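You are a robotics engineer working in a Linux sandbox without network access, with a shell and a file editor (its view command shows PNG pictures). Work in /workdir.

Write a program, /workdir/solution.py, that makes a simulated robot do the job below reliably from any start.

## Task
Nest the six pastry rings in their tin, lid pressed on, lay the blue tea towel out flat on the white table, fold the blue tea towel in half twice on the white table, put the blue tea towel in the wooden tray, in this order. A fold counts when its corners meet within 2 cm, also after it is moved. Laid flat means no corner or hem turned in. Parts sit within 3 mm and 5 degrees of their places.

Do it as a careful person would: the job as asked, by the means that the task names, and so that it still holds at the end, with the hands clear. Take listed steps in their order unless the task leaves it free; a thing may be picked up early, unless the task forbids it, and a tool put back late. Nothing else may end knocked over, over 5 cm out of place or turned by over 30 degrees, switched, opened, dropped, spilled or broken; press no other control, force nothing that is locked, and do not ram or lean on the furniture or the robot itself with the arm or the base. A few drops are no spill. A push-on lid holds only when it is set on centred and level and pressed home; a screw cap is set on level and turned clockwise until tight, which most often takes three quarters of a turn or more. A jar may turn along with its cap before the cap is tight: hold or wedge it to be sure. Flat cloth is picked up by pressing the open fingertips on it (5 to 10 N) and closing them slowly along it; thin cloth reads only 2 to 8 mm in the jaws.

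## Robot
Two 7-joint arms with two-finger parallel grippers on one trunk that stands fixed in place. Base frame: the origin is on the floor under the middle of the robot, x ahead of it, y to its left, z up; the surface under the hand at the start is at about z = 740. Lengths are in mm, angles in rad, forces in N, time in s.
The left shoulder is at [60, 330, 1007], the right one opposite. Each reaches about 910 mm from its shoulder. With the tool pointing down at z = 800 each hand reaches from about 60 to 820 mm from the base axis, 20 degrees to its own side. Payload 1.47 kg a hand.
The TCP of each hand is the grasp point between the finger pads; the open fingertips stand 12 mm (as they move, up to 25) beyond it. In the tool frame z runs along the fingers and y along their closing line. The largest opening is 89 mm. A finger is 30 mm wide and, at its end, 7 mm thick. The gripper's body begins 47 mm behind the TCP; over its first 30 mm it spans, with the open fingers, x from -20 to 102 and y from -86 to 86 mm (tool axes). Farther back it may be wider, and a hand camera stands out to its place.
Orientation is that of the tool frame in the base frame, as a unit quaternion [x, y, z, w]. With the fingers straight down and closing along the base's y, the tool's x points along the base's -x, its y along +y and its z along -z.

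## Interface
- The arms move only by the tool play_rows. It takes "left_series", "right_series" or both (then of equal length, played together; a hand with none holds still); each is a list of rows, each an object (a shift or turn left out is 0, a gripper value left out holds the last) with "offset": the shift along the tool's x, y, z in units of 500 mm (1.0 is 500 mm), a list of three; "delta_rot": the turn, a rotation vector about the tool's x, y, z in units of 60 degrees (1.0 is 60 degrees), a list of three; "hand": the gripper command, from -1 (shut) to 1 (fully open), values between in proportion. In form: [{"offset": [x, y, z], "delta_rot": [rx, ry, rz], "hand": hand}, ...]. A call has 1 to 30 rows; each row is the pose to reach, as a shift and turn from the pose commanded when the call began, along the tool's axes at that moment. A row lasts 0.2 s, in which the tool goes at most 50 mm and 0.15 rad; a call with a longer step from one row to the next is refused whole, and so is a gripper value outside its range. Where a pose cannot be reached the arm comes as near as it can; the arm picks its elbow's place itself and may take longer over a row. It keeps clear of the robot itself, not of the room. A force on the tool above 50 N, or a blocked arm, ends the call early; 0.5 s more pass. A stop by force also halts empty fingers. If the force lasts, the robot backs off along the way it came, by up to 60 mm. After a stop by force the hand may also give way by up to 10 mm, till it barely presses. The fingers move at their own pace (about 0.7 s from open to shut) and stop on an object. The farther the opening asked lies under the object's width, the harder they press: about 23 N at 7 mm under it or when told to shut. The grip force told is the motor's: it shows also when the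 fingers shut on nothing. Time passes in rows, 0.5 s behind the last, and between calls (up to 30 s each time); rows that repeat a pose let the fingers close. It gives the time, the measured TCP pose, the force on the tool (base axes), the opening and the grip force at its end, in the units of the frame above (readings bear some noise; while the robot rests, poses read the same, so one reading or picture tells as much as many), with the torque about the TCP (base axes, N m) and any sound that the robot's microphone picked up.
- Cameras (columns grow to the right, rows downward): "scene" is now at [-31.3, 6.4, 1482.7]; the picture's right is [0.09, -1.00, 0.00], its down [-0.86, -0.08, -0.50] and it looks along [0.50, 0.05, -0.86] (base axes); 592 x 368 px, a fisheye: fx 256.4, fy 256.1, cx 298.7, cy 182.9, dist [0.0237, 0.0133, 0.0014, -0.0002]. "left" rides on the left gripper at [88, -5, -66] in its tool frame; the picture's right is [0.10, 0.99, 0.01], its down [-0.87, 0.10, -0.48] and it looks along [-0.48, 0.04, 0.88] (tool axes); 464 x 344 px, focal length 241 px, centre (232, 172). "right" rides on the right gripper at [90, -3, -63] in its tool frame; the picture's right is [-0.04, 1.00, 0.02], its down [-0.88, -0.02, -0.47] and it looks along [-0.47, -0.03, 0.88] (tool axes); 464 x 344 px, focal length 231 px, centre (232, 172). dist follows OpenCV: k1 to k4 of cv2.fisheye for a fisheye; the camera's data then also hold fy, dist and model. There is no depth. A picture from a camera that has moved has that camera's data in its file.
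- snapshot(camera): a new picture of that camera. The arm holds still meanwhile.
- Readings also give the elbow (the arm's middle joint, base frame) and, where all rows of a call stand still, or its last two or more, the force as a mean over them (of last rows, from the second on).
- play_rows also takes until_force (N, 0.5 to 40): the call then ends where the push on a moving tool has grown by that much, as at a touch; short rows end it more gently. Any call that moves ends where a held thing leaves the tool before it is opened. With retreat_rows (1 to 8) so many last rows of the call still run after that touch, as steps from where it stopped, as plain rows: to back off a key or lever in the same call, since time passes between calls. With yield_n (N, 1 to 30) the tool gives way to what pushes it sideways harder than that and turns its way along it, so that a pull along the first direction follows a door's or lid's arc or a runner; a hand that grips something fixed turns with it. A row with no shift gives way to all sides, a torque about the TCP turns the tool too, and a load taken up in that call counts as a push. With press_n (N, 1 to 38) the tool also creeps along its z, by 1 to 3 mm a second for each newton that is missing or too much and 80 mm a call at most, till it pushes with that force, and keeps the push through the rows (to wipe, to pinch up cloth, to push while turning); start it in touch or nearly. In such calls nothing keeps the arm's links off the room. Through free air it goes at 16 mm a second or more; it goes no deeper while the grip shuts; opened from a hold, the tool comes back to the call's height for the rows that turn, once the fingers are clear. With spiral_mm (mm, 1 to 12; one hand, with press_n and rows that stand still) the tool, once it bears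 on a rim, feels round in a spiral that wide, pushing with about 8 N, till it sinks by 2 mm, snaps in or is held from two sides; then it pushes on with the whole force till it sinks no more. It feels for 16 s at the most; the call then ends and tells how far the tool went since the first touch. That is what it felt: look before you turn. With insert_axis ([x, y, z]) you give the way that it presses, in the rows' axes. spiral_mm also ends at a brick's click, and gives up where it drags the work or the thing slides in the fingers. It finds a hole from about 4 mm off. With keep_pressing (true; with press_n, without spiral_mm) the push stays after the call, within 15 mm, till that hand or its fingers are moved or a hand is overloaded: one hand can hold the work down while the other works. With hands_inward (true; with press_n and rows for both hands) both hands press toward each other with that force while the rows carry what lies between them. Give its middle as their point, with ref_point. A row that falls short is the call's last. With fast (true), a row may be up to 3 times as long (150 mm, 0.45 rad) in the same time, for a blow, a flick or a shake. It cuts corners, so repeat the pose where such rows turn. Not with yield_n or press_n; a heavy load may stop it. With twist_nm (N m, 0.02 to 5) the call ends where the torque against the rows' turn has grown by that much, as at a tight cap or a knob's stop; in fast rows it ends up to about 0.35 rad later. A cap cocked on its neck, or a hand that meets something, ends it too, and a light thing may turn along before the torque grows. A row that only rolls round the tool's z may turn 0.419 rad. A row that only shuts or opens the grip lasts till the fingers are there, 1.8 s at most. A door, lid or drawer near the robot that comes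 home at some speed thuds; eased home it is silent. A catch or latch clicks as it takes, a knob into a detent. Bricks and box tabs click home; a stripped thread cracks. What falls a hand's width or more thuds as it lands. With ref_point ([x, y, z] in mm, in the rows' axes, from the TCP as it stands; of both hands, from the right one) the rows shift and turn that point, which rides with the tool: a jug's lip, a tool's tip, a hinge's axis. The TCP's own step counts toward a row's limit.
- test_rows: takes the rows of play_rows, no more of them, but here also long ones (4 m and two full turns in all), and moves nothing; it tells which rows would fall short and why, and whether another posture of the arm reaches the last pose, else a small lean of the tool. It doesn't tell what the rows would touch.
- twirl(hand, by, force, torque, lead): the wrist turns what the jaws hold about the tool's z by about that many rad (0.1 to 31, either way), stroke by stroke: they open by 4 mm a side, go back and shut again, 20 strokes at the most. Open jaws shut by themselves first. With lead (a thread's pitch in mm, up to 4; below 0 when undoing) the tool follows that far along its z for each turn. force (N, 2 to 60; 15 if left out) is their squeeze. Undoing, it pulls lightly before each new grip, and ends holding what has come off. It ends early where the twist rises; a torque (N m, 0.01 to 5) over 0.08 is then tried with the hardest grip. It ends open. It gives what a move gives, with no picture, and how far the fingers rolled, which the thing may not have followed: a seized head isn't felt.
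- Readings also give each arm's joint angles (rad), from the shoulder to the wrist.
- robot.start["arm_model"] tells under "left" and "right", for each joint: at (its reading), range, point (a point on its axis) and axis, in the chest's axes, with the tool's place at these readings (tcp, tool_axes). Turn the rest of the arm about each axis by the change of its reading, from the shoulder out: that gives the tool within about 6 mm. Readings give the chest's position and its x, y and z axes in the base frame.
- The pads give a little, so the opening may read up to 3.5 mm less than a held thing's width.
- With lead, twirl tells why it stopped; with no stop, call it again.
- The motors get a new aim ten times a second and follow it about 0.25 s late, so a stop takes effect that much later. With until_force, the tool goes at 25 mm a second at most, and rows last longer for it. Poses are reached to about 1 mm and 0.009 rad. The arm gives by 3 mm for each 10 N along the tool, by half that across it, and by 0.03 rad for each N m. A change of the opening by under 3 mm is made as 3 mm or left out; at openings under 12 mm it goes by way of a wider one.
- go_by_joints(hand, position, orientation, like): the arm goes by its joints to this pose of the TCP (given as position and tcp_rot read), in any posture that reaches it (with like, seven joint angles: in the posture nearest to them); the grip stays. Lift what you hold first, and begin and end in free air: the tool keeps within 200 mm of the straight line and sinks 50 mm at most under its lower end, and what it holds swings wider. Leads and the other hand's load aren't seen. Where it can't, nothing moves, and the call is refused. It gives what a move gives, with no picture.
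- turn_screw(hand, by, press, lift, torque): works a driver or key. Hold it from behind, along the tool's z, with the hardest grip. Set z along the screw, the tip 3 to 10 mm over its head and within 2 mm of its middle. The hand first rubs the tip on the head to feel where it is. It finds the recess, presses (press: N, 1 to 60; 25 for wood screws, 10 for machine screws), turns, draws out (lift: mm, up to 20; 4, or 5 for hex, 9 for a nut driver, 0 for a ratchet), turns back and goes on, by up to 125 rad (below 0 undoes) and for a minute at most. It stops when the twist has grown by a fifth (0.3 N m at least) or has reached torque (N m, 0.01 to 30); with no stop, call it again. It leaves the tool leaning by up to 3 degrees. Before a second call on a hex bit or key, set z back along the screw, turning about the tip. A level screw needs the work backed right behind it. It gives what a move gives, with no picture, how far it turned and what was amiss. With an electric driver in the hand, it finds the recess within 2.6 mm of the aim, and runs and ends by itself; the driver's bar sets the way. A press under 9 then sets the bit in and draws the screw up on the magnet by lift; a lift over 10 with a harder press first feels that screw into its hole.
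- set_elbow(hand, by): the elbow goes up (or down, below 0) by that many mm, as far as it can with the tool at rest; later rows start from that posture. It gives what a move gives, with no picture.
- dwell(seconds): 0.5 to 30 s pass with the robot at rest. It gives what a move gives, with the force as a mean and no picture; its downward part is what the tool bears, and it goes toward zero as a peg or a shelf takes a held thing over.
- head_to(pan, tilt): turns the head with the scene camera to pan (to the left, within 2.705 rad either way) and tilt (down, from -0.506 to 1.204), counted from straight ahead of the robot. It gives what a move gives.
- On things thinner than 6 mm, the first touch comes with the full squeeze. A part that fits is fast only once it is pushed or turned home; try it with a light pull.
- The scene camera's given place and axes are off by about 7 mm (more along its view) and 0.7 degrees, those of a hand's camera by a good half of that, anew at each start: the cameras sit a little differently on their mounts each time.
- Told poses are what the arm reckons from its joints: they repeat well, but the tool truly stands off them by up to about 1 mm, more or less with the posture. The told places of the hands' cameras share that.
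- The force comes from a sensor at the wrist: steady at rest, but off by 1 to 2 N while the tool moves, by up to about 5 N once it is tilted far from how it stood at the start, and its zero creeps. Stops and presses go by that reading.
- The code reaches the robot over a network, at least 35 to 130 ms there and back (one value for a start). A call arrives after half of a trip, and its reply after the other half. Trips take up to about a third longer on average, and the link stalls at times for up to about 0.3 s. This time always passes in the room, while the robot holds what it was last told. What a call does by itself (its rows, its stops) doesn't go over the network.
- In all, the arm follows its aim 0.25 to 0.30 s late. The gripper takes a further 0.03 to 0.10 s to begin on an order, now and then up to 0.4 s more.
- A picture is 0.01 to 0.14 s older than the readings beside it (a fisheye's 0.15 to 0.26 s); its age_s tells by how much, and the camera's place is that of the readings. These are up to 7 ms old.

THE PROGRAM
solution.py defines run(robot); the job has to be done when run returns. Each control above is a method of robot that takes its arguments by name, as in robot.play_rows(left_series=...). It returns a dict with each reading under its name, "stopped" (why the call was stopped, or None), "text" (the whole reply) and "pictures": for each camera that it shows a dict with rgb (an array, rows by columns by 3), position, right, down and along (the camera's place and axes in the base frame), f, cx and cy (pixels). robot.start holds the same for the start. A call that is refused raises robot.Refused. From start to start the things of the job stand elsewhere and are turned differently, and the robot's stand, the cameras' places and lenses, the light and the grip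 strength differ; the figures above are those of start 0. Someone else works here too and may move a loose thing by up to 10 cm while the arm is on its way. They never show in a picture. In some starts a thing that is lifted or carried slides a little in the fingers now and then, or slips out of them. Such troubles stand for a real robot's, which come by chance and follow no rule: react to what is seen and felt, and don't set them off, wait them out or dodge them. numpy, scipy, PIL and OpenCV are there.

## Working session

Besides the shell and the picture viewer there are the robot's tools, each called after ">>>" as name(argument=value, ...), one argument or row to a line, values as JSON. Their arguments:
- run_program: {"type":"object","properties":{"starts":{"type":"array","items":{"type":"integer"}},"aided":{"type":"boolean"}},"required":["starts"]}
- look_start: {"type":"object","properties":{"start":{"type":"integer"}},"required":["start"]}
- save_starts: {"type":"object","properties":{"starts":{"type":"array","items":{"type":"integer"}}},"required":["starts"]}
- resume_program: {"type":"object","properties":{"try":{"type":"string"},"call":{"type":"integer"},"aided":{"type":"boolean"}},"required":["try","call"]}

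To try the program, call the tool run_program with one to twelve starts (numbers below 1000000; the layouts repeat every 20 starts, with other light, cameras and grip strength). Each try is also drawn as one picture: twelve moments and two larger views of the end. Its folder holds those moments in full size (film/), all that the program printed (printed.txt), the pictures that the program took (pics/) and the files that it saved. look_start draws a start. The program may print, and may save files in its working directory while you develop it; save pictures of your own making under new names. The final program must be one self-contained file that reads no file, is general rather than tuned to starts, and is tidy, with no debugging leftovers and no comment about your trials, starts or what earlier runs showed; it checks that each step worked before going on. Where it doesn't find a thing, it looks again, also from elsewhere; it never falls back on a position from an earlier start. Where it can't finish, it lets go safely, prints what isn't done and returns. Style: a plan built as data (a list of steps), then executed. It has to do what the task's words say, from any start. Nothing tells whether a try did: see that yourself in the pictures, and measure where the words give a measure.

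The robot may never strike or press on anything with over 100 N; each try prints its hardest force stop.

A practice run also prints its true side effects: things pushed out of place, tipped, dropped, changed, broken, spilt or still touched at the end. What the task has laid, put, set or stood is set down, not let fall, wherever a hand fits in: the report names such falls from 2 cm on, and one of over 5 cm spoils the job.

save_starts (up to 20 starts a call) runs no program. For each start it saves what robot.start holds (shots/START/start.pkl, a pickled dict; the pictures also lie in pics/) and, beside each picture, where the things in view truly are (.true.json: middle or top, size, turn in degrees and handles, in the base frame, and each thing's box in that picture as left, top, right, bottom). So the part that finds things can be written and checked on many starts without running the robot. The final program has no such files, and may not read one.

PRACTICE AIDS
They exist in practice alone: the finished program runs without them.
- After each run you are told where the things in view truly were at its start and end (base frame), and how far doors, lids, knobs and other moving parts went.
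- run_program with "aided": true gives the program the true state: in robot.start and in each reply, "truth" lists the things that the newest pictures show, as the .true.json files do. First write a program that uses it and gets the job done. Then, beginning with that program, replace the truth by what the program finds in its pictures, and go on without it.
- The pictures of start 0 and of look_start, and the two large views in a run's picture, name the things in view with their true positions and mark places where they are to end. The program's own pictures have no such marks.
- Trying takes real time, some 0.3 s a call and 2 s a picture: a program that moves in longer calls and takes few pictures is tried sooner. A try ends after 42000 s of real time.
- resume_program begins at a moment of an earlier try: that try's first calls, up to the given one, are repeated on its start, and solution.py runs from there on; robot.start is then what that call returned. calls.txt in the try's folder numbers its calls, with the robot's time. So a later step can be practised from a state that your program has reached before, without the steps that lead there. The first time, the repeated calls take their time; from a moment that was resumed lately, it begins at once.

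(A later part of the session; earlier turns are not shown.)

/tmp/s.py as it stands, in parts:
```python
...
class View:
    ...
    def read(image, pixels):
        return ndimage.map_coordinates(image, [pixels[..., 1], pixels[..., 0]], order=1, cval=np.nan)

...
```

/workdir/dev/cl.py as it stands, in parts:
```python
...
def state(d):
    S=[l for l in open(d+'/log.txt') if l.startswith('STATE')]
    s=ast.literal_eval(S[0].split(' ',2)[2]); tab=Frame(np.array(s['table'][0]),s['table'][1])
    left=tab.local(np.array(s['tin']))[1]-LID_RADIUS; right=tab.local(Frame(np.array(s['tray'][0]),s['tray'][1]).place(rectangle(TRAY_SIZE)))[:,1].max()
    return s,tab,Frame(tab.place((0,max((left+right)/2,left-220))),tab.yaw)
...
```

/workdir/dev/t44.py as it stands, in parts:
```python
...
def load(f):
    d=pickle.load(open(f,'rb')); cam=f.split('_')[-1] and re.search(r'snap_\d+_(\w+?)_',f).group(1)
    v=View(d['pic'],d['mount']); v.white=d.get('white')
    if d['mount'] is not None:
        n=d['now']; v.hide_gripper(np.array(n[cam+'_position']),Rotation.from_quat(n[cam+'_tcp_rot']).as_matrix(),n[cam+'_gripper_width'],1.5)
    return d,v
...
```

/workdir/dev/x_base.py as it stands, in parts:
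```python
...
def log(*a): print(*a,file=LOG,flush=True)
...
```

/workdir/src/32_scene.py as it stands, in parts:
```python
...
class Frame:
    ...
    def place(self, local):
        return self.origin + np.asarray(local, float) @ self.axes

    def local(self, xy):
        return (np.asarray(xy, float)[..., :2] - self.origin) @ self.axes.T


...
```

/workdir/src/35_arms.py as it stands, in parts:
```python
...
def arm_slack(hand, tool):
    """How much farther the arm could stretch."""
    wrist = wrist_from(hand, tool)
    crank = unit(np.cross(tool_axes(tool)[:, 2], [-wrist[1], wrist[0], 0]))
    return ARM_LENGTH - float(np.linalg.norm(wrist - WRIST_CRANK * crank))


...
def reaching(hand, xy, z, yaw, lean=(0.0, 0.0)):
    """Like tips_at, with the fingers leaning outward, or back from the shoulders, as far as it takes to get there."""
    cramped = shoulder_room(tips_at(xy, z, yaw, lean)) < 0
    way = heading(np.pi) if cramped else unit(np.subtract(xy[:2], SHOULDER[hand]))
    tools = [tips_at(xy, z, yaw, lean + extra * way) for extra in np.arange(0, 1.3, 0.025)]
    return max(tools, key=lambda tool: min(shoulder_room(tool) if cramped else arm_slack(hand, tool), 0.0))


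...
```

```bash
cd /workdir && cat dev/rl.py; python3 dev/rl.py 107_108 1 50 | cut -c1-170; python3 dev/rl.py 107_101 38 58 | cut -c1-170
```

```text
# compact log: rl.py run_start from to   (or: reach = list all reach events)
import sys,re
def entries(d):
    t=open('runs/%s_start%s/log.txt'%tuple(d.split('_'))).read()
    return re.split(r'\n(?=  #|< |STUCK|STEP|TOWEL|STATE|  !)',t)
def short(e):
    if not e.startswith('  #'): return e[:int(W)]
    head=re.match(r'  (#\d+ \w+ \d+)',e).group(1); why=re.search(r'(\w+) hand out of reach[^(]*\((row[^;]*; short by [^)]*)\)',e); el=re.search(r'REACH \w*: (\[.*?\])',e)
    hs=' '.join('%s%s f%s o%s'%(h,[round(float(x)) for x in p.split(',')],[round(float(x)) for x in f.split(',')],o) for h,p,f,o in re.findall(r"\('(\w)', \[(.*?)\], \[(.*?)\], ([\d.]+)\)",e))
    return ' '.join([head,hs.replace(', ',','),('!%s %s elbow%s'%(why.group(1),why.group(2),el.group(1)) if why else ''),'LEFT' if 'left the tool' in e else ''])
W=110
if sys.argv[1]=='reach':
    for d in sys.argv[2:]:
        d=d.replace('runs/','').replace('start',''); E=entries(d); last=-9
        for i,e in enumerate(E):
            if 'short by' in e:
                if i-last>6: print(d,next((x.split()[1] for x in E[i:] if x.startswith('< ') or x.startswith('STUCK')),''),short(e).replace('(1 is at the shoulder)','').replace('the arm would meet',''))
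                last=i
else:
    n=0
    for e in entries(sys.argv[1]):
        m=re.match(r'  #(\d+)',e); n=int(m.group(1)) if m else n
        if int(sys.argv[2])<=n<=int(sys.argv[3]) and ' snap ' not in e[:20] and not e.startswith('< fit'): print(short(e))
#1 play 16 l[249,480,1080] f[0,0,0] o88.7 r[249,-480,1080] f[0,0,0] o88.7  
#2 go_b 0 l[249,480,1079] f[0,0,0] o88.7  
#3 go_b 0 r[249,-480,1080] f[0,0,0] o88.7  
#4 play 16 l[213,143,860] f[0,0,0] o88.7  
#5 play 6 l[213,108,787] f[0,0,0] o88.7  
#6 play 9 l[212,109,778] f[0,0,2] o89.3  
#7 play 4 l[210,107,787] f[0,0,0] o88.7  
#8 play 8 l[210,107,784] f[0,0,2] o88.7  
#9 play 4 l[209,108,787] f[0,0,0] o88.7  
#10 play 8 l[203,107,756] f[-2,0,2] o88.7  
#11 play 5 l[208,108,788] f[0,0,0] o88.7  
#12 play 7 l[202,108,754] f[-1,0,2] o88.7  
#13 play 12 l[207,57,785] f[0,0,0] o88.7  
#14 play 8 l[210,98,764] f[0,0,0] o0.0  
< clasp (., left, [204.5, 117.0], 1) -> [204.5, 117.0] (0.00, 88.70)
#15 play 3 l[239,98,864] f[0,0,0] o0.0  
#16 play 5 l[215,192,861] f[0,0,0] o88.7  
#17 play 6 l[214,157,787] f[1,0,0] o88.7  
#18 play 9 l[213,158,782] f[-1,1,2] o88.7  
#19 play 4 l[212,157,796] f[0,0,0] o88.7 !left row 2: the arm would meet the robot's body; short by 12.0 mm and 0.0 rad elbow[1.9, 309.9, 1297.9] 
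#20 play 3 l[212,157,796] f[0,0,0] o88.7 !left row 1: the arm would meet the robot's body; short by 13.0 mm and 0.0 rad elbow[1.9, 309.9, 1297.9] 
#21 play 1 l[211,157,787] f[0,0,0] o88.7  
#22 play 8 l[211,158,785] f[0,0,0] o88.7  
#23 play 4 l[210,158,786] f[0,0,0] o88.7 !left row 1: the arm would meet the robot's body; short by 10.0 mm and 0.0 rad elbow[21.0, 311.0, 1301.0] 
#24 play 8 l[209,159,778] f[-1,0,2] o88.7  
#25 play 4 l[209,158,779] f[-2,1,0] o88.7 !left row 1: the arm would meet the robot's body; short by 15.0 mm and 0.0 rad elbow[34.0, 312.1, 1303.1] 
#26 play 6 l[202,158,753] f[0,0,0] o88.7  
#27 play 12 l[207,107,785] f[0,0,0] o88.7  
#28 play 8 l[210,148,763] f[0,1,1] o0.0  
< clasp (., left, [204.5, 167.0], 1) -> [204.5, 167.0] (0.00, 88.70)
#29 play 3 l[239,148,863] f[0,0,0] o0.0  
#30 play 5 l[215,241,861] f[0,0,0] o88.7  
#31 play 6 l[213,208,787] f[0,0,0] o88.7  
#32 play 9 l[212,208,782] f[0,0,2] o89.3  
#33 play 4 l[210,207,786] f[0,0,0] o88.7  
#34 play 8 l[210,208,783] f[0,0,0] o88.7  
#35 play 4 l[209,206,787] f[0,0,0] o88.7  
#36 play 8 l[202,206,757] f[-3,0,3] o88.7  
#37 play 5 l[208,208,786] f[0,0,0] o88.7  
#38 play 7 l[202,208,757] f[-3,0,0] o88.7  
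#39 play 5 l[204,208,776] f[0,0,0] o88.7 !left row 2: the arm would meet the robot's body; short by 15.0 mm and 0.0 rad elbow[37.0, 299.0, 1302.1] 
#40 play 4 l[204,208,776] f[0,0,0] o88.7 !left row 1: the arm would meet the robot's body; short by 15.0 mm and 0.0 rad elbow[37.0, 300.0, 1301.9] 
#41 play 5 l[199,207,755] f[0,0,0] o88.7  
#42 play 11 l[199,207,755] f[0,0,0] o88.7 !left row 1: the arm would meet the robot's body; short by 7.0 mm and 0.0 rad elbow[77.9, 315.0, 1304.1] 
#43 play 11 l[199,207,755] f[0,0,0] o88.7 !left row 1: the arm would meet the robot's body; short by 6.0 mm and 0.0 rad elbow[77.9, 315.0, 1304.1] 
#44 play 11 l[199,207,755] f[0,0,0] o88.7 !left row 1: the arm would meet the robot's body; short by 6.0 mm and 0.0 rad elbow[77.9, 315.0, 1304.1] 
#45 play 11 l[199,207,755] f[0,0,0] o88.7 !left row 1: the arm would meet the robot's body; short by 6.0 mm and 0.0 rad elbow[77.9, 315.0, 1304.1] 
#46 play 11 l[199,207,755] f[0,0,0] o88.7 !left row 1: the arm would meet the robot's body; short by 6.0 mm and 0.0 rad elbow[77.9, 315.0, 1304.1] 
#47 play 11 l[199,207,755] f[0,0,0] o88.7 !left row 1: the arm would meet the robot's body; short by 6.0 mm and 0.0 rad elbow[77.9, 315.0, 1304.1] 
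#48 play 11 l[199,207,755] f[0,0,0] o88.7 !left row 1: the arm would meet the robot's body; short by 6.0 mm and 0.0 rad elbow[77.9, 315.0, 1304.1] 
#49 play 11 l[199,207,755] f[0,0,0] o88.7 !left row 1: the arm would meet the robot's body; short by 6.0 mm and 0.0 rad elbow[77.9, 315.0, 1304.1] 
#50 play 11 l[199,207,755] f[0,0,0] o88.7 !left row 1: the arm would meet the robot's body; short by 6.0 mm and 0.0 rad elbow[77.9, 315.0, 1304.1] 
#38 play 12 l[203,109,784] f[0,0,0] o88.8  
#39 set_ 0 l[204,108,783] f[0,0,0] o88.8  
#40 play 8 l[208,149,762] f[0,0,0] o0.0  
#41 set_ 0 l[208,149,762] f[0,0,0] o0.0  
< clasp (., left, [207.0, 168.3], 1) -> [205.0, 168.4] (0.00, 88.80)
#42 play 3 l[239,149,862] f[0,0,0] o0.0  
#43 play 5 l[222,244,860] f[0,0,0] o88.8  
#44 play 6 l[218,209,785] f[0,0,0] o88.8  
#45 set_ 0 l[218,209,785] f[0,0,0] o88.8  
#46 play 9 l[217,210,778] f[0,0,2] o89.1  
#47 play 4 l[215,208,784] f[0,0,1] o88.8  
#48 set_ 0 l[216,208,784] f[0,0,0] o88.8  
#49 play 8 l[215,209,775] f[1,0,2] o89.1  
#50 play 4 l[214,207,785] f[0,0,0] o88.8  
#51 set_ 0 l[214,207,785] f[0,0,0] o88.8  
#52 play 8 l[213,208,776] f[1,0,2] o89.1  
#53 play 4 l[211,208,784] f[0,0,0] o88.8  
#54 set_ 0 l[211,208,784] f[0,0,0] o88.8  
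#55 play 8 l[207,208,749] f[-1,0,0] o88.8  
#56 play 12 l[207,158,783] f[0,0,0] o88.8  
#57 set_ 0 l[207,157,783] f[0,0,0] o88.8  
#58 play 8 l[212,198,761] f[0,0,0] o0.0  
```

```bash
cd /workdir && python3 dev/rl.py 102_120 404 414 | cut -c1-260; python3 dev/rl.py reach runs/102_* | cut -c1-230
```

```text
#404 play 1 r[339,-80,771] f[-1,0,1] o4.4  
#405 play 16 l[496,95,983] f[0,0,0] o4.0 r[515,-62,980] f[0,0,0] o4.4  
#406 set_ 0 l[496,96,983] f[0,0,0] o4.0  
#407 play 27 l[602,92,982] f[0,0,0] o4.0 r[626,-66,979] f[0,0,0] o4.4 !left row 6: the arm is stretched; short by 9.0 mm and 0.0 rad elbow[333.1, 267.9, 1108.0] 
#408 play 22 l[603,92,982] f[0,0,0] o4.0 r[636,-66,979] f[0,0,1] o4.4 !left row 1: the arm is stretched; short by 13.0 mm and 0.0 rad elbow[333.1, 266.2, 1107.0] 
#409 set_ 0 l[603,92,982] f[0,0,0] o4.0  
#410 set_ 0 r[636,-66,980] f[0,0,1] o4.4  
#411 play 22 l[603,92,982] f[1,0,0] o4.0 r[636,-66,980] f[0,0,1] o4.4 !left row 1: the arm is stretched; short by 13.0 mm and 0.0 rad elbow[333.1, 266.2, 1107.0] 
STUCK an arm did not get to its place
  ! clearance -16 slack 13
#412 play 9 l[584,88,1013] f[0,0,0] o4.0 r[610,-68,1028] f[-1,0,0] o4.4 !left row 2: joint 6 at its end (1 is at the shoulder); short by 18.0 mm and 0.035 rad elbow[324.1, 260.9, 1126.0] 
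#413 set_ 0 l[584,88,1013] f[0,0,0] o4.0  
#414 set_ 0 r[610,-68,1028] f[-1,0,0] o4.4  
  ! clearance -16 slack 13
102_120 an #407 play 27 l[602,92,982] f[0,0,0] o4.0 r[626,-66,979] f[0,0,0] o4.4 !left row 6: the arm is stretched; short by 9.0 mm and 0.0 rad elbow[333.1, 267.9, 1108.0] 
102_121 bend_down #330 play 10 l[202,146,763] f[0,0,0] o0.0 r[174,-200,766] f[0,1,1] o0.0 !right row 7:  the robot's body; short by 4.0 mm and 0.0 rad elbow[-15.0, -359.0, 1292.8] 
102_121 scoop #365 play 5 l[418,105,832] f[0,0,0] o45.9 !left row 3:  the other arm; short by 12.0 mm and 0.0 rad elbow[158.0, 352.0, 1287.1] 
102_121 the #427 play 6 r[188,-128,852] f[0,0,0] o88.8 !right row 2:  the robot's body; short by 18.0 mm and 0.0 rad elbow[-66.8, -438.0, 1253.9] 
102_121 the #559 play 7 r[185,-95,774] f[0,0,0] o88.8 !right row 4:  the robot's body; short by 6.0 mm and 0.0 rad elbow[73.0, -364.9, 1302.1] 
102_121 the #685 play 7 r[186,-92,774] f[0,1,0] o88.4 !right row 4:  the robot's body; short by 7.0 mm and 0.0 rad elbow[17.1, -313.0, 1301.0] 
102_121 the #825 play 7 r[186,-92,774] f[0,1,1] o88.8 !right row 4:  the robot's body; short by 7.0 mm and 0.0 rad elbow[17.0, -311.1, 1301.0] 
```

```bash
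cd /workdir && cat > dev/t53.py <<'E'
exec(open('/workdir/dev/cl.py').read())
import pickle,glob
s,tab,lane=state('runs/102_start120')
for d in (156,200,260,330,402):
    t=reaching('left',lane.place((d,lane.local((496,95))[1])),s['z']+220,lane.yaw+np.pi,(0,-.5)@lane.axes); print(d,t.round(2),arm_slack('left',t).__round__())
E
python3 dev/t53.py; grep -B3 -A12 "^  #407 " runs/102_start120/log.txt | cut -c1-400 | head -30; sed -n '405,409p' runs/102_start120/calls.txt | cut -c1-300
```

```text
156 [ 4.9565e+02  1.0666e+02  9.8043e+02  3.2500e+00  5.0000e-02 -5.0000e-01] 234
200 [ 5.3941e+02  1.1126e+02  9.8043e+02  3.2500e+00  5.0000e-02 -5.0000e-01] 196
260 [ 5.9908e+02  1.1753e+02  9.8043e+02  3.2500e+00  5.0000e-02 -5.0000e-01] 142
330 [ 6.6870e+02  1.2485e+02  9.8043e+02  3.2500e+00  5.0000e-02 -5.0000e-01] 79
402 [ 7.4030e+02  1.3237e+02  9.8043e+02  3.2500e+00  5.0000e-02 -5.0000e-01] 12
right_tcp_rot: [0.967, 0.051, -0.013, -0.249]
right_contact_force: [-0.2, 0.5, 0.3]
right_wrist_to  ('l', [496.3, 95.8, 982.7], [0.3, 0.3, -0.3], 4.0)
  #407 play 27  t=736 real 22.2  REACH elbow: [333.1, 267.9, 1108.0]
left hand out of reach, approached as far as the arm can: row 6 (row 6: the arm is stretched; short by 9.0 mm and 0.0 rad)
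right_position: [626.5, -66.2, 979.1]
right_tcp_rot: [0.964, 0.051, 0.024, -0  ('l', [602.5, 92.0, 981.9], [0.3, 0.3, -0.4], 4.0) ('r', [626.5, -66.2, 979.1], [-0.5, 0.2, 0.1], 4.4)
  #408 play 22  t=737 real 10.7  REACH elbow: [333.1, 266.2, 1107.0]
left hand out of reach, approached as far as the arm can: row 1 (row 1: the arm is stretched; short by 13.0 mm and 0.0 rad)
right_position: [635.9, -66.4, 979.4]
right_tcp_rot: [0.964, 0.052, 0.028, -  ('l', [602.7, 91.9, 981.8], [0.5, 0.2, -0.3], 4.0) ('r', [635.9, -66.4, 979.4], [0.0, -0.1, 0.7], 4.4)
  #409 set_ 0 {'hand': 'left', 'by': 200} t=738 real 10.1  REACH elbow: [333.1, 266.2, 1107.0]
left hand out of reach, approached as far as the arm can: row 1
right_position: [635.8, -66.3, 979.7]
right_tcp_rot: [0.964, 0.052, 0.029, -0.259]
right_contact_force: [-0.3, -0.1, 0.5]
405 733.1 s play_rows
406 734.3 s set_elbow
407 736.3 s play_rows
408 737.1 s play_rows
409 738.1 s set_elbow
```

```bash
cd /workdir && cat > dev/t54.py <<'E'
import pickle,glob,sys,re,numpy as np
d=sys.argv[1]; L=open(d+'/log.txt').read(); calls=dict((int(b),int(a)) for a,b in re.findall(r'#(\d+) snap (\d+)',L))
for f in sorted(glob.glob(d+'/snap_*.pkl')):
    n=int(f.split('snap_')[1][:3])
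    if int(sys.argv[2])<=calls.get(n,0)<=int(sys.argv[3]):
        s=pickle.load(open(f,'rb'))['now']; print(calls[n],f.split('snap_')[1][4:-4],np.round(s['left_position']),np.round(s['left_joint angles'],1),np.round(s['right_joint angles'],1))
E
python3 dev/t54.py runs/102_start120 350 440; python3 dev/rl.py 102_120 384 404 | cut -c1-160
```

```text
350 right_lying_end [558. 100. 873.] [0.1 0.3 0.3 2.  0.2 0.7 1.9] [ 0.2  0.5  0.2  1.7 -0.1  1.  -1.2]
362 left_sheet [498. 126. 912.] [ 0.7  0.  -0.3  2.2  0.5  0.8 -1.5] [ 0.4  0.1 -0.1  2.1  0.5  0.9 -1.7]
363 right_sheet [498. 126. 912.] [ 0.7  0.  -0.3  2.2  0.5  0.8 -1.5] [ 0.4  0.1 -0.1  2.1  0.5  0.9 -1.7]
365 left_sheet [498. 125. 912.] [ 0.7  0.  -0.3  2.2  0.5  0.8 -1.5] [ 0.4  0.1 -0.1  2.1  0.5  0.9 -1.7]
366 right_sheet [498. 125. 912.] [ 0.7  0.  -0.3  2.2  0.5  0.8 -1.5] [ 0.4  0.1 -0.1  2.1  0.5  0.9 -1.7]
374 left_sheet [499. 125. 916.] [ 0.1  0.   0.2  2.2  0.5  0.8 -1.4] [ 0.4  0.1 -0.2  2.1  0.5  0.9 -1.7]
375 right_sheet [499. 125. 916.] [ 0.1  0.   0.2  2.2  0.5  0.8 -1.4] [ 0.4  0.1 -0.2  2.1  0.5  0.9 -1.7]
379 scene_find_tray [ 248.  480. 1076.] [-0.4 -0.8 -0.1  2.4 -0.1  1.6 -2.1] [-0.3 -0.8 -0.2  2.4 -0.2  1.6 -2. ]
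381 right_find_tray [ 248.  480. 1076.] [-0.4 -0.8 -0.1  2.4 -0.1  1.6 -2.1] [ 0.   0.3  0.1  1.5 -0.   1.3 -1.8]
390 right_slide_tray [ 248.  480. 1076.] [-0.4 -0.8 -0.1  2.4 -0.1  1.6 -2.1] [ 0.1  0.5  0.6  1.3 -0.3  1.4 -2.5]
428 scene_find_tray [ 250.  480. 1080.] [-0.6 -0.8 -0.1  2.4 -0.   1.6 -2.2] [-0.3 -0.8 -0.2  2.4 -0.2  1.6 -2. ]
430 right_find_tray [ 250.  480. 1080.] [-0.6 -0.8 -0.1  2.4 -0.   1.6 -2.2] [ 0.4  0.4  0.2  1.4 -0.1  1.3 -2.6]
439 right_slide_tray [ 250.  480. 1080.] [-0.6 -0.8 -0.1  2.4 -0.   1.6 -2.2] [ 0.2  0.4 -0.1  1.5  0.1  1.3 -1.8]
#384 play 1 r[598,-248,778] f[-1,-2,1] o8.0  
#385 play 30 r[553,-60,779] f[-2,1,1] o8.0  
#386 play 2 r[543,-44,779] f[-1,-1,1] o8.0  
#387 play 1 r[543,-43,779] f[0,0,1] o29.6  
#388 play 2 r[542,-44,839] f[-1,0,1] o29.6  
#389 play 17 r[578,-11,993] f[0,0,1] o88.8  
< slide_tray (., Frame([734.0, -305.3] 6.0), Frame([730.7, -273.8] 21.0), Frame([727.4, -242.3] 36.0), Frame([
#391 play 29 l[320,139,862] f[0,0,0] o88.4 r[346,-142,860] f[0,0,1] o88.8  
#392 play 6 l[322,95,780] f[0,0,0] o88.4  
#393 set_ 0 l[322,95,780] f[0,0,0] o88.4  
#394 play 7 l[322,95,745] f[0,0,0] o88.4  
#395 play 11 l[327,46,779] f[0,0,0] o88.8  
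#396 set_ 0 l[327,46,779] f[0,0,0] o88.4  
#397 play 8 l[322,91,768] f[-1,-1,2] o4.4  
#398 set_ 0 l[322,91,768] f[0,0,2] o4.0  
< clasp (., left, [316.5, 113.8], 1) -> [318.9, 114.0] (4.00, 88.80)
#399 play 1 l[324,77,772] f[0,1,0] o4.0  
#400 play 6 r[342,-98,779] f[0,0,1] o88.8  
#401 play 7 r[342,-99,745] f[0,0,1] o88.8  
#402 play 11 r[337,-49,778] f[0,0,1] o88.8  
#403 play 8 r[341,-94,768] f[-1,1,4] o4.4  
< clasp (., right, [336.4, -117.8], -1) -> [343.2, -117.1] (4.00, 4.40)
#404 play 1 r[339,-80,771] f[-1,0,1] o4.4  
```

```bash
cd /workdir && sed -n '/^class Sheet/,/^def edge_middles/p' src/34_cloth.py | head -70; for d in runs/10[02]_*; do grep -B3 "^STUCK the towel does not" $d/log.txt | grep -A3 "fit_sheet" | grep -v "^--\|^  #" | sed 's/< fit_sheet.*\]\] blunt/blunt/' | paste - - | sed "s/^/${d: -3} /; s/, /,/g; s/STUCK the towel does not lie//" | cut -c1-200; done
```

```text
class Sheet:
    """A four-sided outline: its corners, counter-clockwise from the near right one, how blunt they are, and its worst flaw."""
    corners: np.ndarray
    blunt: np.ndarray
    flaw: float

    @property
    def sides(self):
        return np.linalg.norm(self.corners - np.roll(self.corners, -1, axis=0), axis=1)

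    @property
    def frame(self):
        return Frame(self.corners.mean(axis=0), bearing([-1, 1, 1, -1] @ self.corners))

    def tip(self, index):
        corner = self.corners[index]
        return Tip(corner, unit(unit(self.corners[index - 1] - corner) + unit(self.corners[index - 3] - corner)), np.pi / 2)

    def measures(self, length, width, slack):
        """Whether it is a clean rectangle of this length ahead and this width across."""
        return self.flaw < slack + 5 and np.abs(self.sides - [length, width] * 2).max() < slack


def grown(mask, by, grid):
    return ndimage.distance_transform_edt(~mask) * grid.cell <= by


def dye_map(views, points):
    """How blue these points look in the nearest pictures, and which of them any picture shows."""
    dye, seen = 0.0, 0.0
    for view in views:
        red, blue = view.tints()
        values, in_view = view.sample(points, (blue - red) * (blue > -0.12) * (view.rgb[..., 0] < 240))
        weight = in_view / np.linalg.norm(points - view.position, axis=-1) ** 8
        dye, seen = dye + values * weight, seen + weight
    return dye / (seen + 1e-60), seen > 0


def blue_squares(dye, grid):
    """The largest group of the towel's squares."""
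    squares = dye > max(0.3, 0.55 * np.percentile(dye, 99.8))
    squares = ndimage.binary_opening(squares, iterations=int(np.ceil(1.4 / grid.cell)))
    return squares & largest_patch(grown(squares, 15, grid))


def towel_mask(views, grid, z, table):
    """The cells of the table that the towel covers: its blue squares and the pale stripes beside them."""
    dye, seen = dye_map(views, at(grid.xy, z))
    seen &= table.local(grid.xy)[..., 0] > 0
    squares = blue_squares(dye * seen, grid)
    if squares.sum() * grid.cell ** 2 < 600:
        raise Stuck("the towel is not in sight")
    near = grown(squares, 16, grid) & seen
    around = grown(near, 25, grid) & ~near & seen
    total, weight = (cv2.GaussianBlur(around * layer, (0, 0), 12 / grid.cell) for layer in (dye.clip(-0.04, 0.16), 1.0))
    mask = near & (dye > 0.075 + total / (weight + 1e-4))
    return largest_patch(ndimage.binary_fill_holes(~grown(~grown(mask, 14, grid), 14, grid)))


def hanging_dye(view, top, sideways, grid):
    """How blue an upright plane looks; the grid runs sideways and down from a point."""
    return dye_map([view], top + grid.xy @ [at(sideways, 0), (0, 0, -1)])[0]


def outline(mask, grid):
    """Points along a patch's border, 2 mm apart."""
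    contours, _ = cv2.findContours(mask.astype(np.uint8), cv2.RETR_EXTERNAL, cv2.CHAIN_APPROX_NONE)
    points = ndimage.gaussian_filter1d(grid.place(max(contours, key=len)[:, 0, ::-1]), 1.5, axis=0, mode="wrap")
    points = np.vstack([points, points[:1]])
    run = np.r_[0, np.cumsum(np.linalg.norm(np.diff(points, axis=0), axis=1))]
118 blunt[14,1,6,9] sides[177,240,166,256] flaw13.8) TOWEL [[368,-130,741],[355,-102,741],[381,-145,741],[353,-137,741]] open 0.27	 squarely folded
118 blunt[14,1,6,10] sides[176,240,165,256] flaw13.9) TOWEL [[368,-130,741],[355,-102,741],[381,-145,741],[353,-137,741]] open 0.27	 squarely folded
118 blunt[13,3,4,15] sides[177,239,164,257] flaw15.0) TOWEL [[368,-130,741],[355,-102,741],[381,-145,741],[353,-137,741]] open 0.27	 flat
120 blunt[0,29,29,10] sides[239,155,251,112] flaw29.5) TOWEL [[654,-381,764],[549,-278,747],[654,-345,763],[651,-370,761]] open 0.22	 squarely folded
120 blunt[0,36,17,11] sides[248,153,250,114] flaw36.0) TOWEL [[654,-381,764],[549,-278,747],[654,-345,763],[651,-370,761]] open 0.22	 squarely folded
120 blunt[1,30,17,7] sides[232,151,238,115] flaw30.3) TOWEL [[654,-381,764],[549,-278,747],[654,-345,763],[651,-370,761]] open 0.22	 flat
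121 blunt[11,13,23,9] sides[481,326,465,333] flaw23.5) TOWEL [[710,63,748],[677,-217,751],[209,-175,753],[256,145,758]] open 0.98	 flat
123 blunt[4,5,4,9] sides[171,237,169,229] flaw9.2) TOWEL [[380,-206,765],[387,-208,750],[379,-204,752],[381,-207,763]] open 0.27	 squarely folded
123 blunt[5,7,6,11] sides[169,239,168,234] flaw10.6) TOWEL [[380,-206,765],[387,-208,750],[379,-204,752],[381,-207,763]] open 0.27	 flat
124 blunt[1,3,8,2] sides[164,331,194,324] flaw7.8) TOWEL [[317,177,719],[332,-147,688],[334,-152,687],[324,171,715]] open 0.43	 squarely folded
124 blunt[2,5,7,3] sides[166,330,195,323] flaw7.2) TOWEL [[317,177,719],[332,-147,688],[334,-152,687],[324,171,715]] open 0.43	 flat
126 blunt[7,8,8,5] sides[242,166,234,169] flaw8.1) TOWEL [[548,-216,744],[538,-214,756],[538,-223,744],[534,-206,749]] open 0.25	 folded in the tray
126 blunt[1,0,6,2] sides[242,147,244,114] flaw6.2) TOWEL [[467,-385,744],[469,-375,756],[459,-375,744],[476,-370,748]] open 0.26	 squarely folded
126 blunt[1,1,7,4] sides[243,147,241,112] flaw7.2) TOWEL [[467,-385,744],[469,-375,756],[459,-375,744],[476,-370,748]] open 0.26	 squarely folded
126 blunt[1,1,9,2] sides[241,152,239,112] flaw9.4) TOWEL [[467,-385,744],[469,-375,756],[459,-375,744],[476,-370,748]] open 0.26	 flat
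127 blunt[12,7,4,7] sides[434,325,427,332] flaw11.6) TOWEL [[389,150,739],[431,-173,748],[855,-134,741],[812,189,747]] open 0.92	 flat
127 blunt[10,2,11,8] sides[417,325,476,334] flaw13.6) TOWEL [[383,102,739],[446,-217,748],[846,-139,755],[849,173,746]] open 0.95	 flat
127 blunt[16,2,0,3] sides[179,235,169,230] flaw16.1) TOWEL [[442,-137,741],[441,-138,739],[425,-118,749],[452,-135,744]] open 0.27	 squarely folded
127 blunt[14,2,1,3] sides[177,235,167,229] flaw14.0) TOWEL [[442,-137,741],[441,-138,739],[425,-118,749],[452,-135,744]] open 0.27	 squarely folded
127 blunt[14,5,1,3] sides[177,234,162,228] flaw13.9) TOWEL [[442,-137,741],[441,-138,739],[425,-118,749],[452,-135,744]] open 0.27	 flat
```

```bash
cd /workdir && grep -B8 "^STUCK the towel does not lie folded in the tray" runs/102_start126/log.txt | cut -c1-330; ls runs/102_start126/snap_*find_tray* | tr '\n' ' '; cat dev/pm.py | head -20
```

```text
  #576 play 23  t=1136 real 4.1    ('l', [249.6, 480.3, 1078.0], [-0.5, -0.7, 0.4], 88.9) ('r', [247.8, -478.1, 1079.1], [-0.2, 0.0, 1.2], 88.9)
  #577 go_b 0 {'hand': 'left', 'position': [249.6, 480.3, 1078.0]} t=1138 real 1.9    ('l', [249.6, 480.4, 1077.6], [-0.7, -0.4, 1.0], 88.9)
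  #578 go_b 0 {'hand': 'right', 'position': [248.0, -477.9, 1079.2]} t=1140 real 1.5    ('r', [247.8, -477.5, 1079.0], [-0.4, -0.7, 0.8], 88.9)
  #579 snap 124 scene
  #580 play 17  t=1144 real 3.2    ('r', [580.6, -117.9, 992.8], [-0.2, -0.7, 0.6], 88.9)
  #581 snap 125 right
< find_tray (.) -> . (736.84, Frame([318.0, 0.0] 3.5), Frame([624.4, -125.9] 92.9), (Part([575.0, 147.0] r34 1.82)))
< fit_sheet (array(414, 2), 1.62) -> Sheet([[707, -211], [684, 29], [519, 6], [538, -227]] blunt[7, 8, 8, 5] sides[242, 166, 234, 169] flaw8.1) TOWEL [[548, -216, 744], [538, -214, 756], [538, -223, 744], [534, -206, 749]] open 0.25
STUCK the towel does not lie folded in the tray
runs/102_start126/snap_002_scene_find_tray.pkl runs/102_start126/snap_003_right_find_tray.pkl runs/102_start126/snap_121_scene_find_tray.pkl runs/102_start126/snap_122_right_find_tray.pkl runs/102_start126/snap_124_scene_find_tray.pkl runs/102_start126/snap_125_right_find_tray.pkl runs/102_start126/snap_126_scene_find_tray.pkl runs/102_start126/snap_127_right_find_tray.pkl import sys, cv2, numpy as np, pickle
# usage: pm.py out scale cols pkl-files...
out,sc,cols=sys.argv[1],float(sys.argv[2]),int(sys.argv[3])
ims=[]
for f in sys.argv[4:]:
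    im=pickle.load(open(f,'rb'))['pic']['rgb'][:,:,::-1]; im=cv2.resize(im,None,fx=sc,fy=sc,interpolation=cv2.INTER_CUBIC if sc>1 else cv2.INTER_AREA)
    cv2.putText(im,f.split('/')[-1][5:-4],(4,14),0,0.45,(0,255,255),1); ims.append(im)
H=max(i.shape[0] for i in ims);W=max(i.shape[1] for i in ims)
ims=[cv2.copyMakeBorder(i,0,H-i.shape[0],0,W-i.shape[1],0) for i in ims]
while len(ims)%cols: ims.append(np.zeros_like(ims[0]))
cv2.imwrite(out,np.vstack([np.hstack(ims[j:j+cols]) for j in range(0,len(ims),cols)]))
```

```bash
cd /workdir && python3 dev/pm.py /tmp/a.png 1.2 2 runs/102_start126/snap_124_scene_find_tray.pkl runs/102_start126/snap_125_right_find_tray.pkl; python3 -c "
import pickle
s=pickle.load(open('runs/102_start126/snap_125_right_find_tray.pkl','rb'))
for t in s['truth']:
    if 'tray' in t['name'] or 'towel' in t['name']: print({k:v for k,v in t.items() if k!='box'})"
```

```text
{'name': 'blue tea towel', 'centre': [613.0, -102.0, 748.0], 'corners': [[522.0, 7.0, 746.0], [538.0, -223.0, 744.0], [699.0, -211.0, 762.0], [689.0, 21.0, 743.0]], 'top_z': 762.0, 'own_corners': [[548.0, -216.0, 744.0], [538.0, -214.0, 756.0], [538.0, -223.0, 744.0], [534.0, -206.0, 749.0]], 'lies_open': 0.25}
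{'name': 'linen tray', 'top': [626.0, -124.0, 743.0], 'size': [214.0, 284.0], 'yaw': 3.0}
{'name': 'wooden tray', 'centre': [626.0, -124.0, 752.0], 'size': [230.0, 300.0, 30.0], 'yaw': 3.0, 'tilt': 0, 'foot_top_z': [737.0, 767.0]}
```

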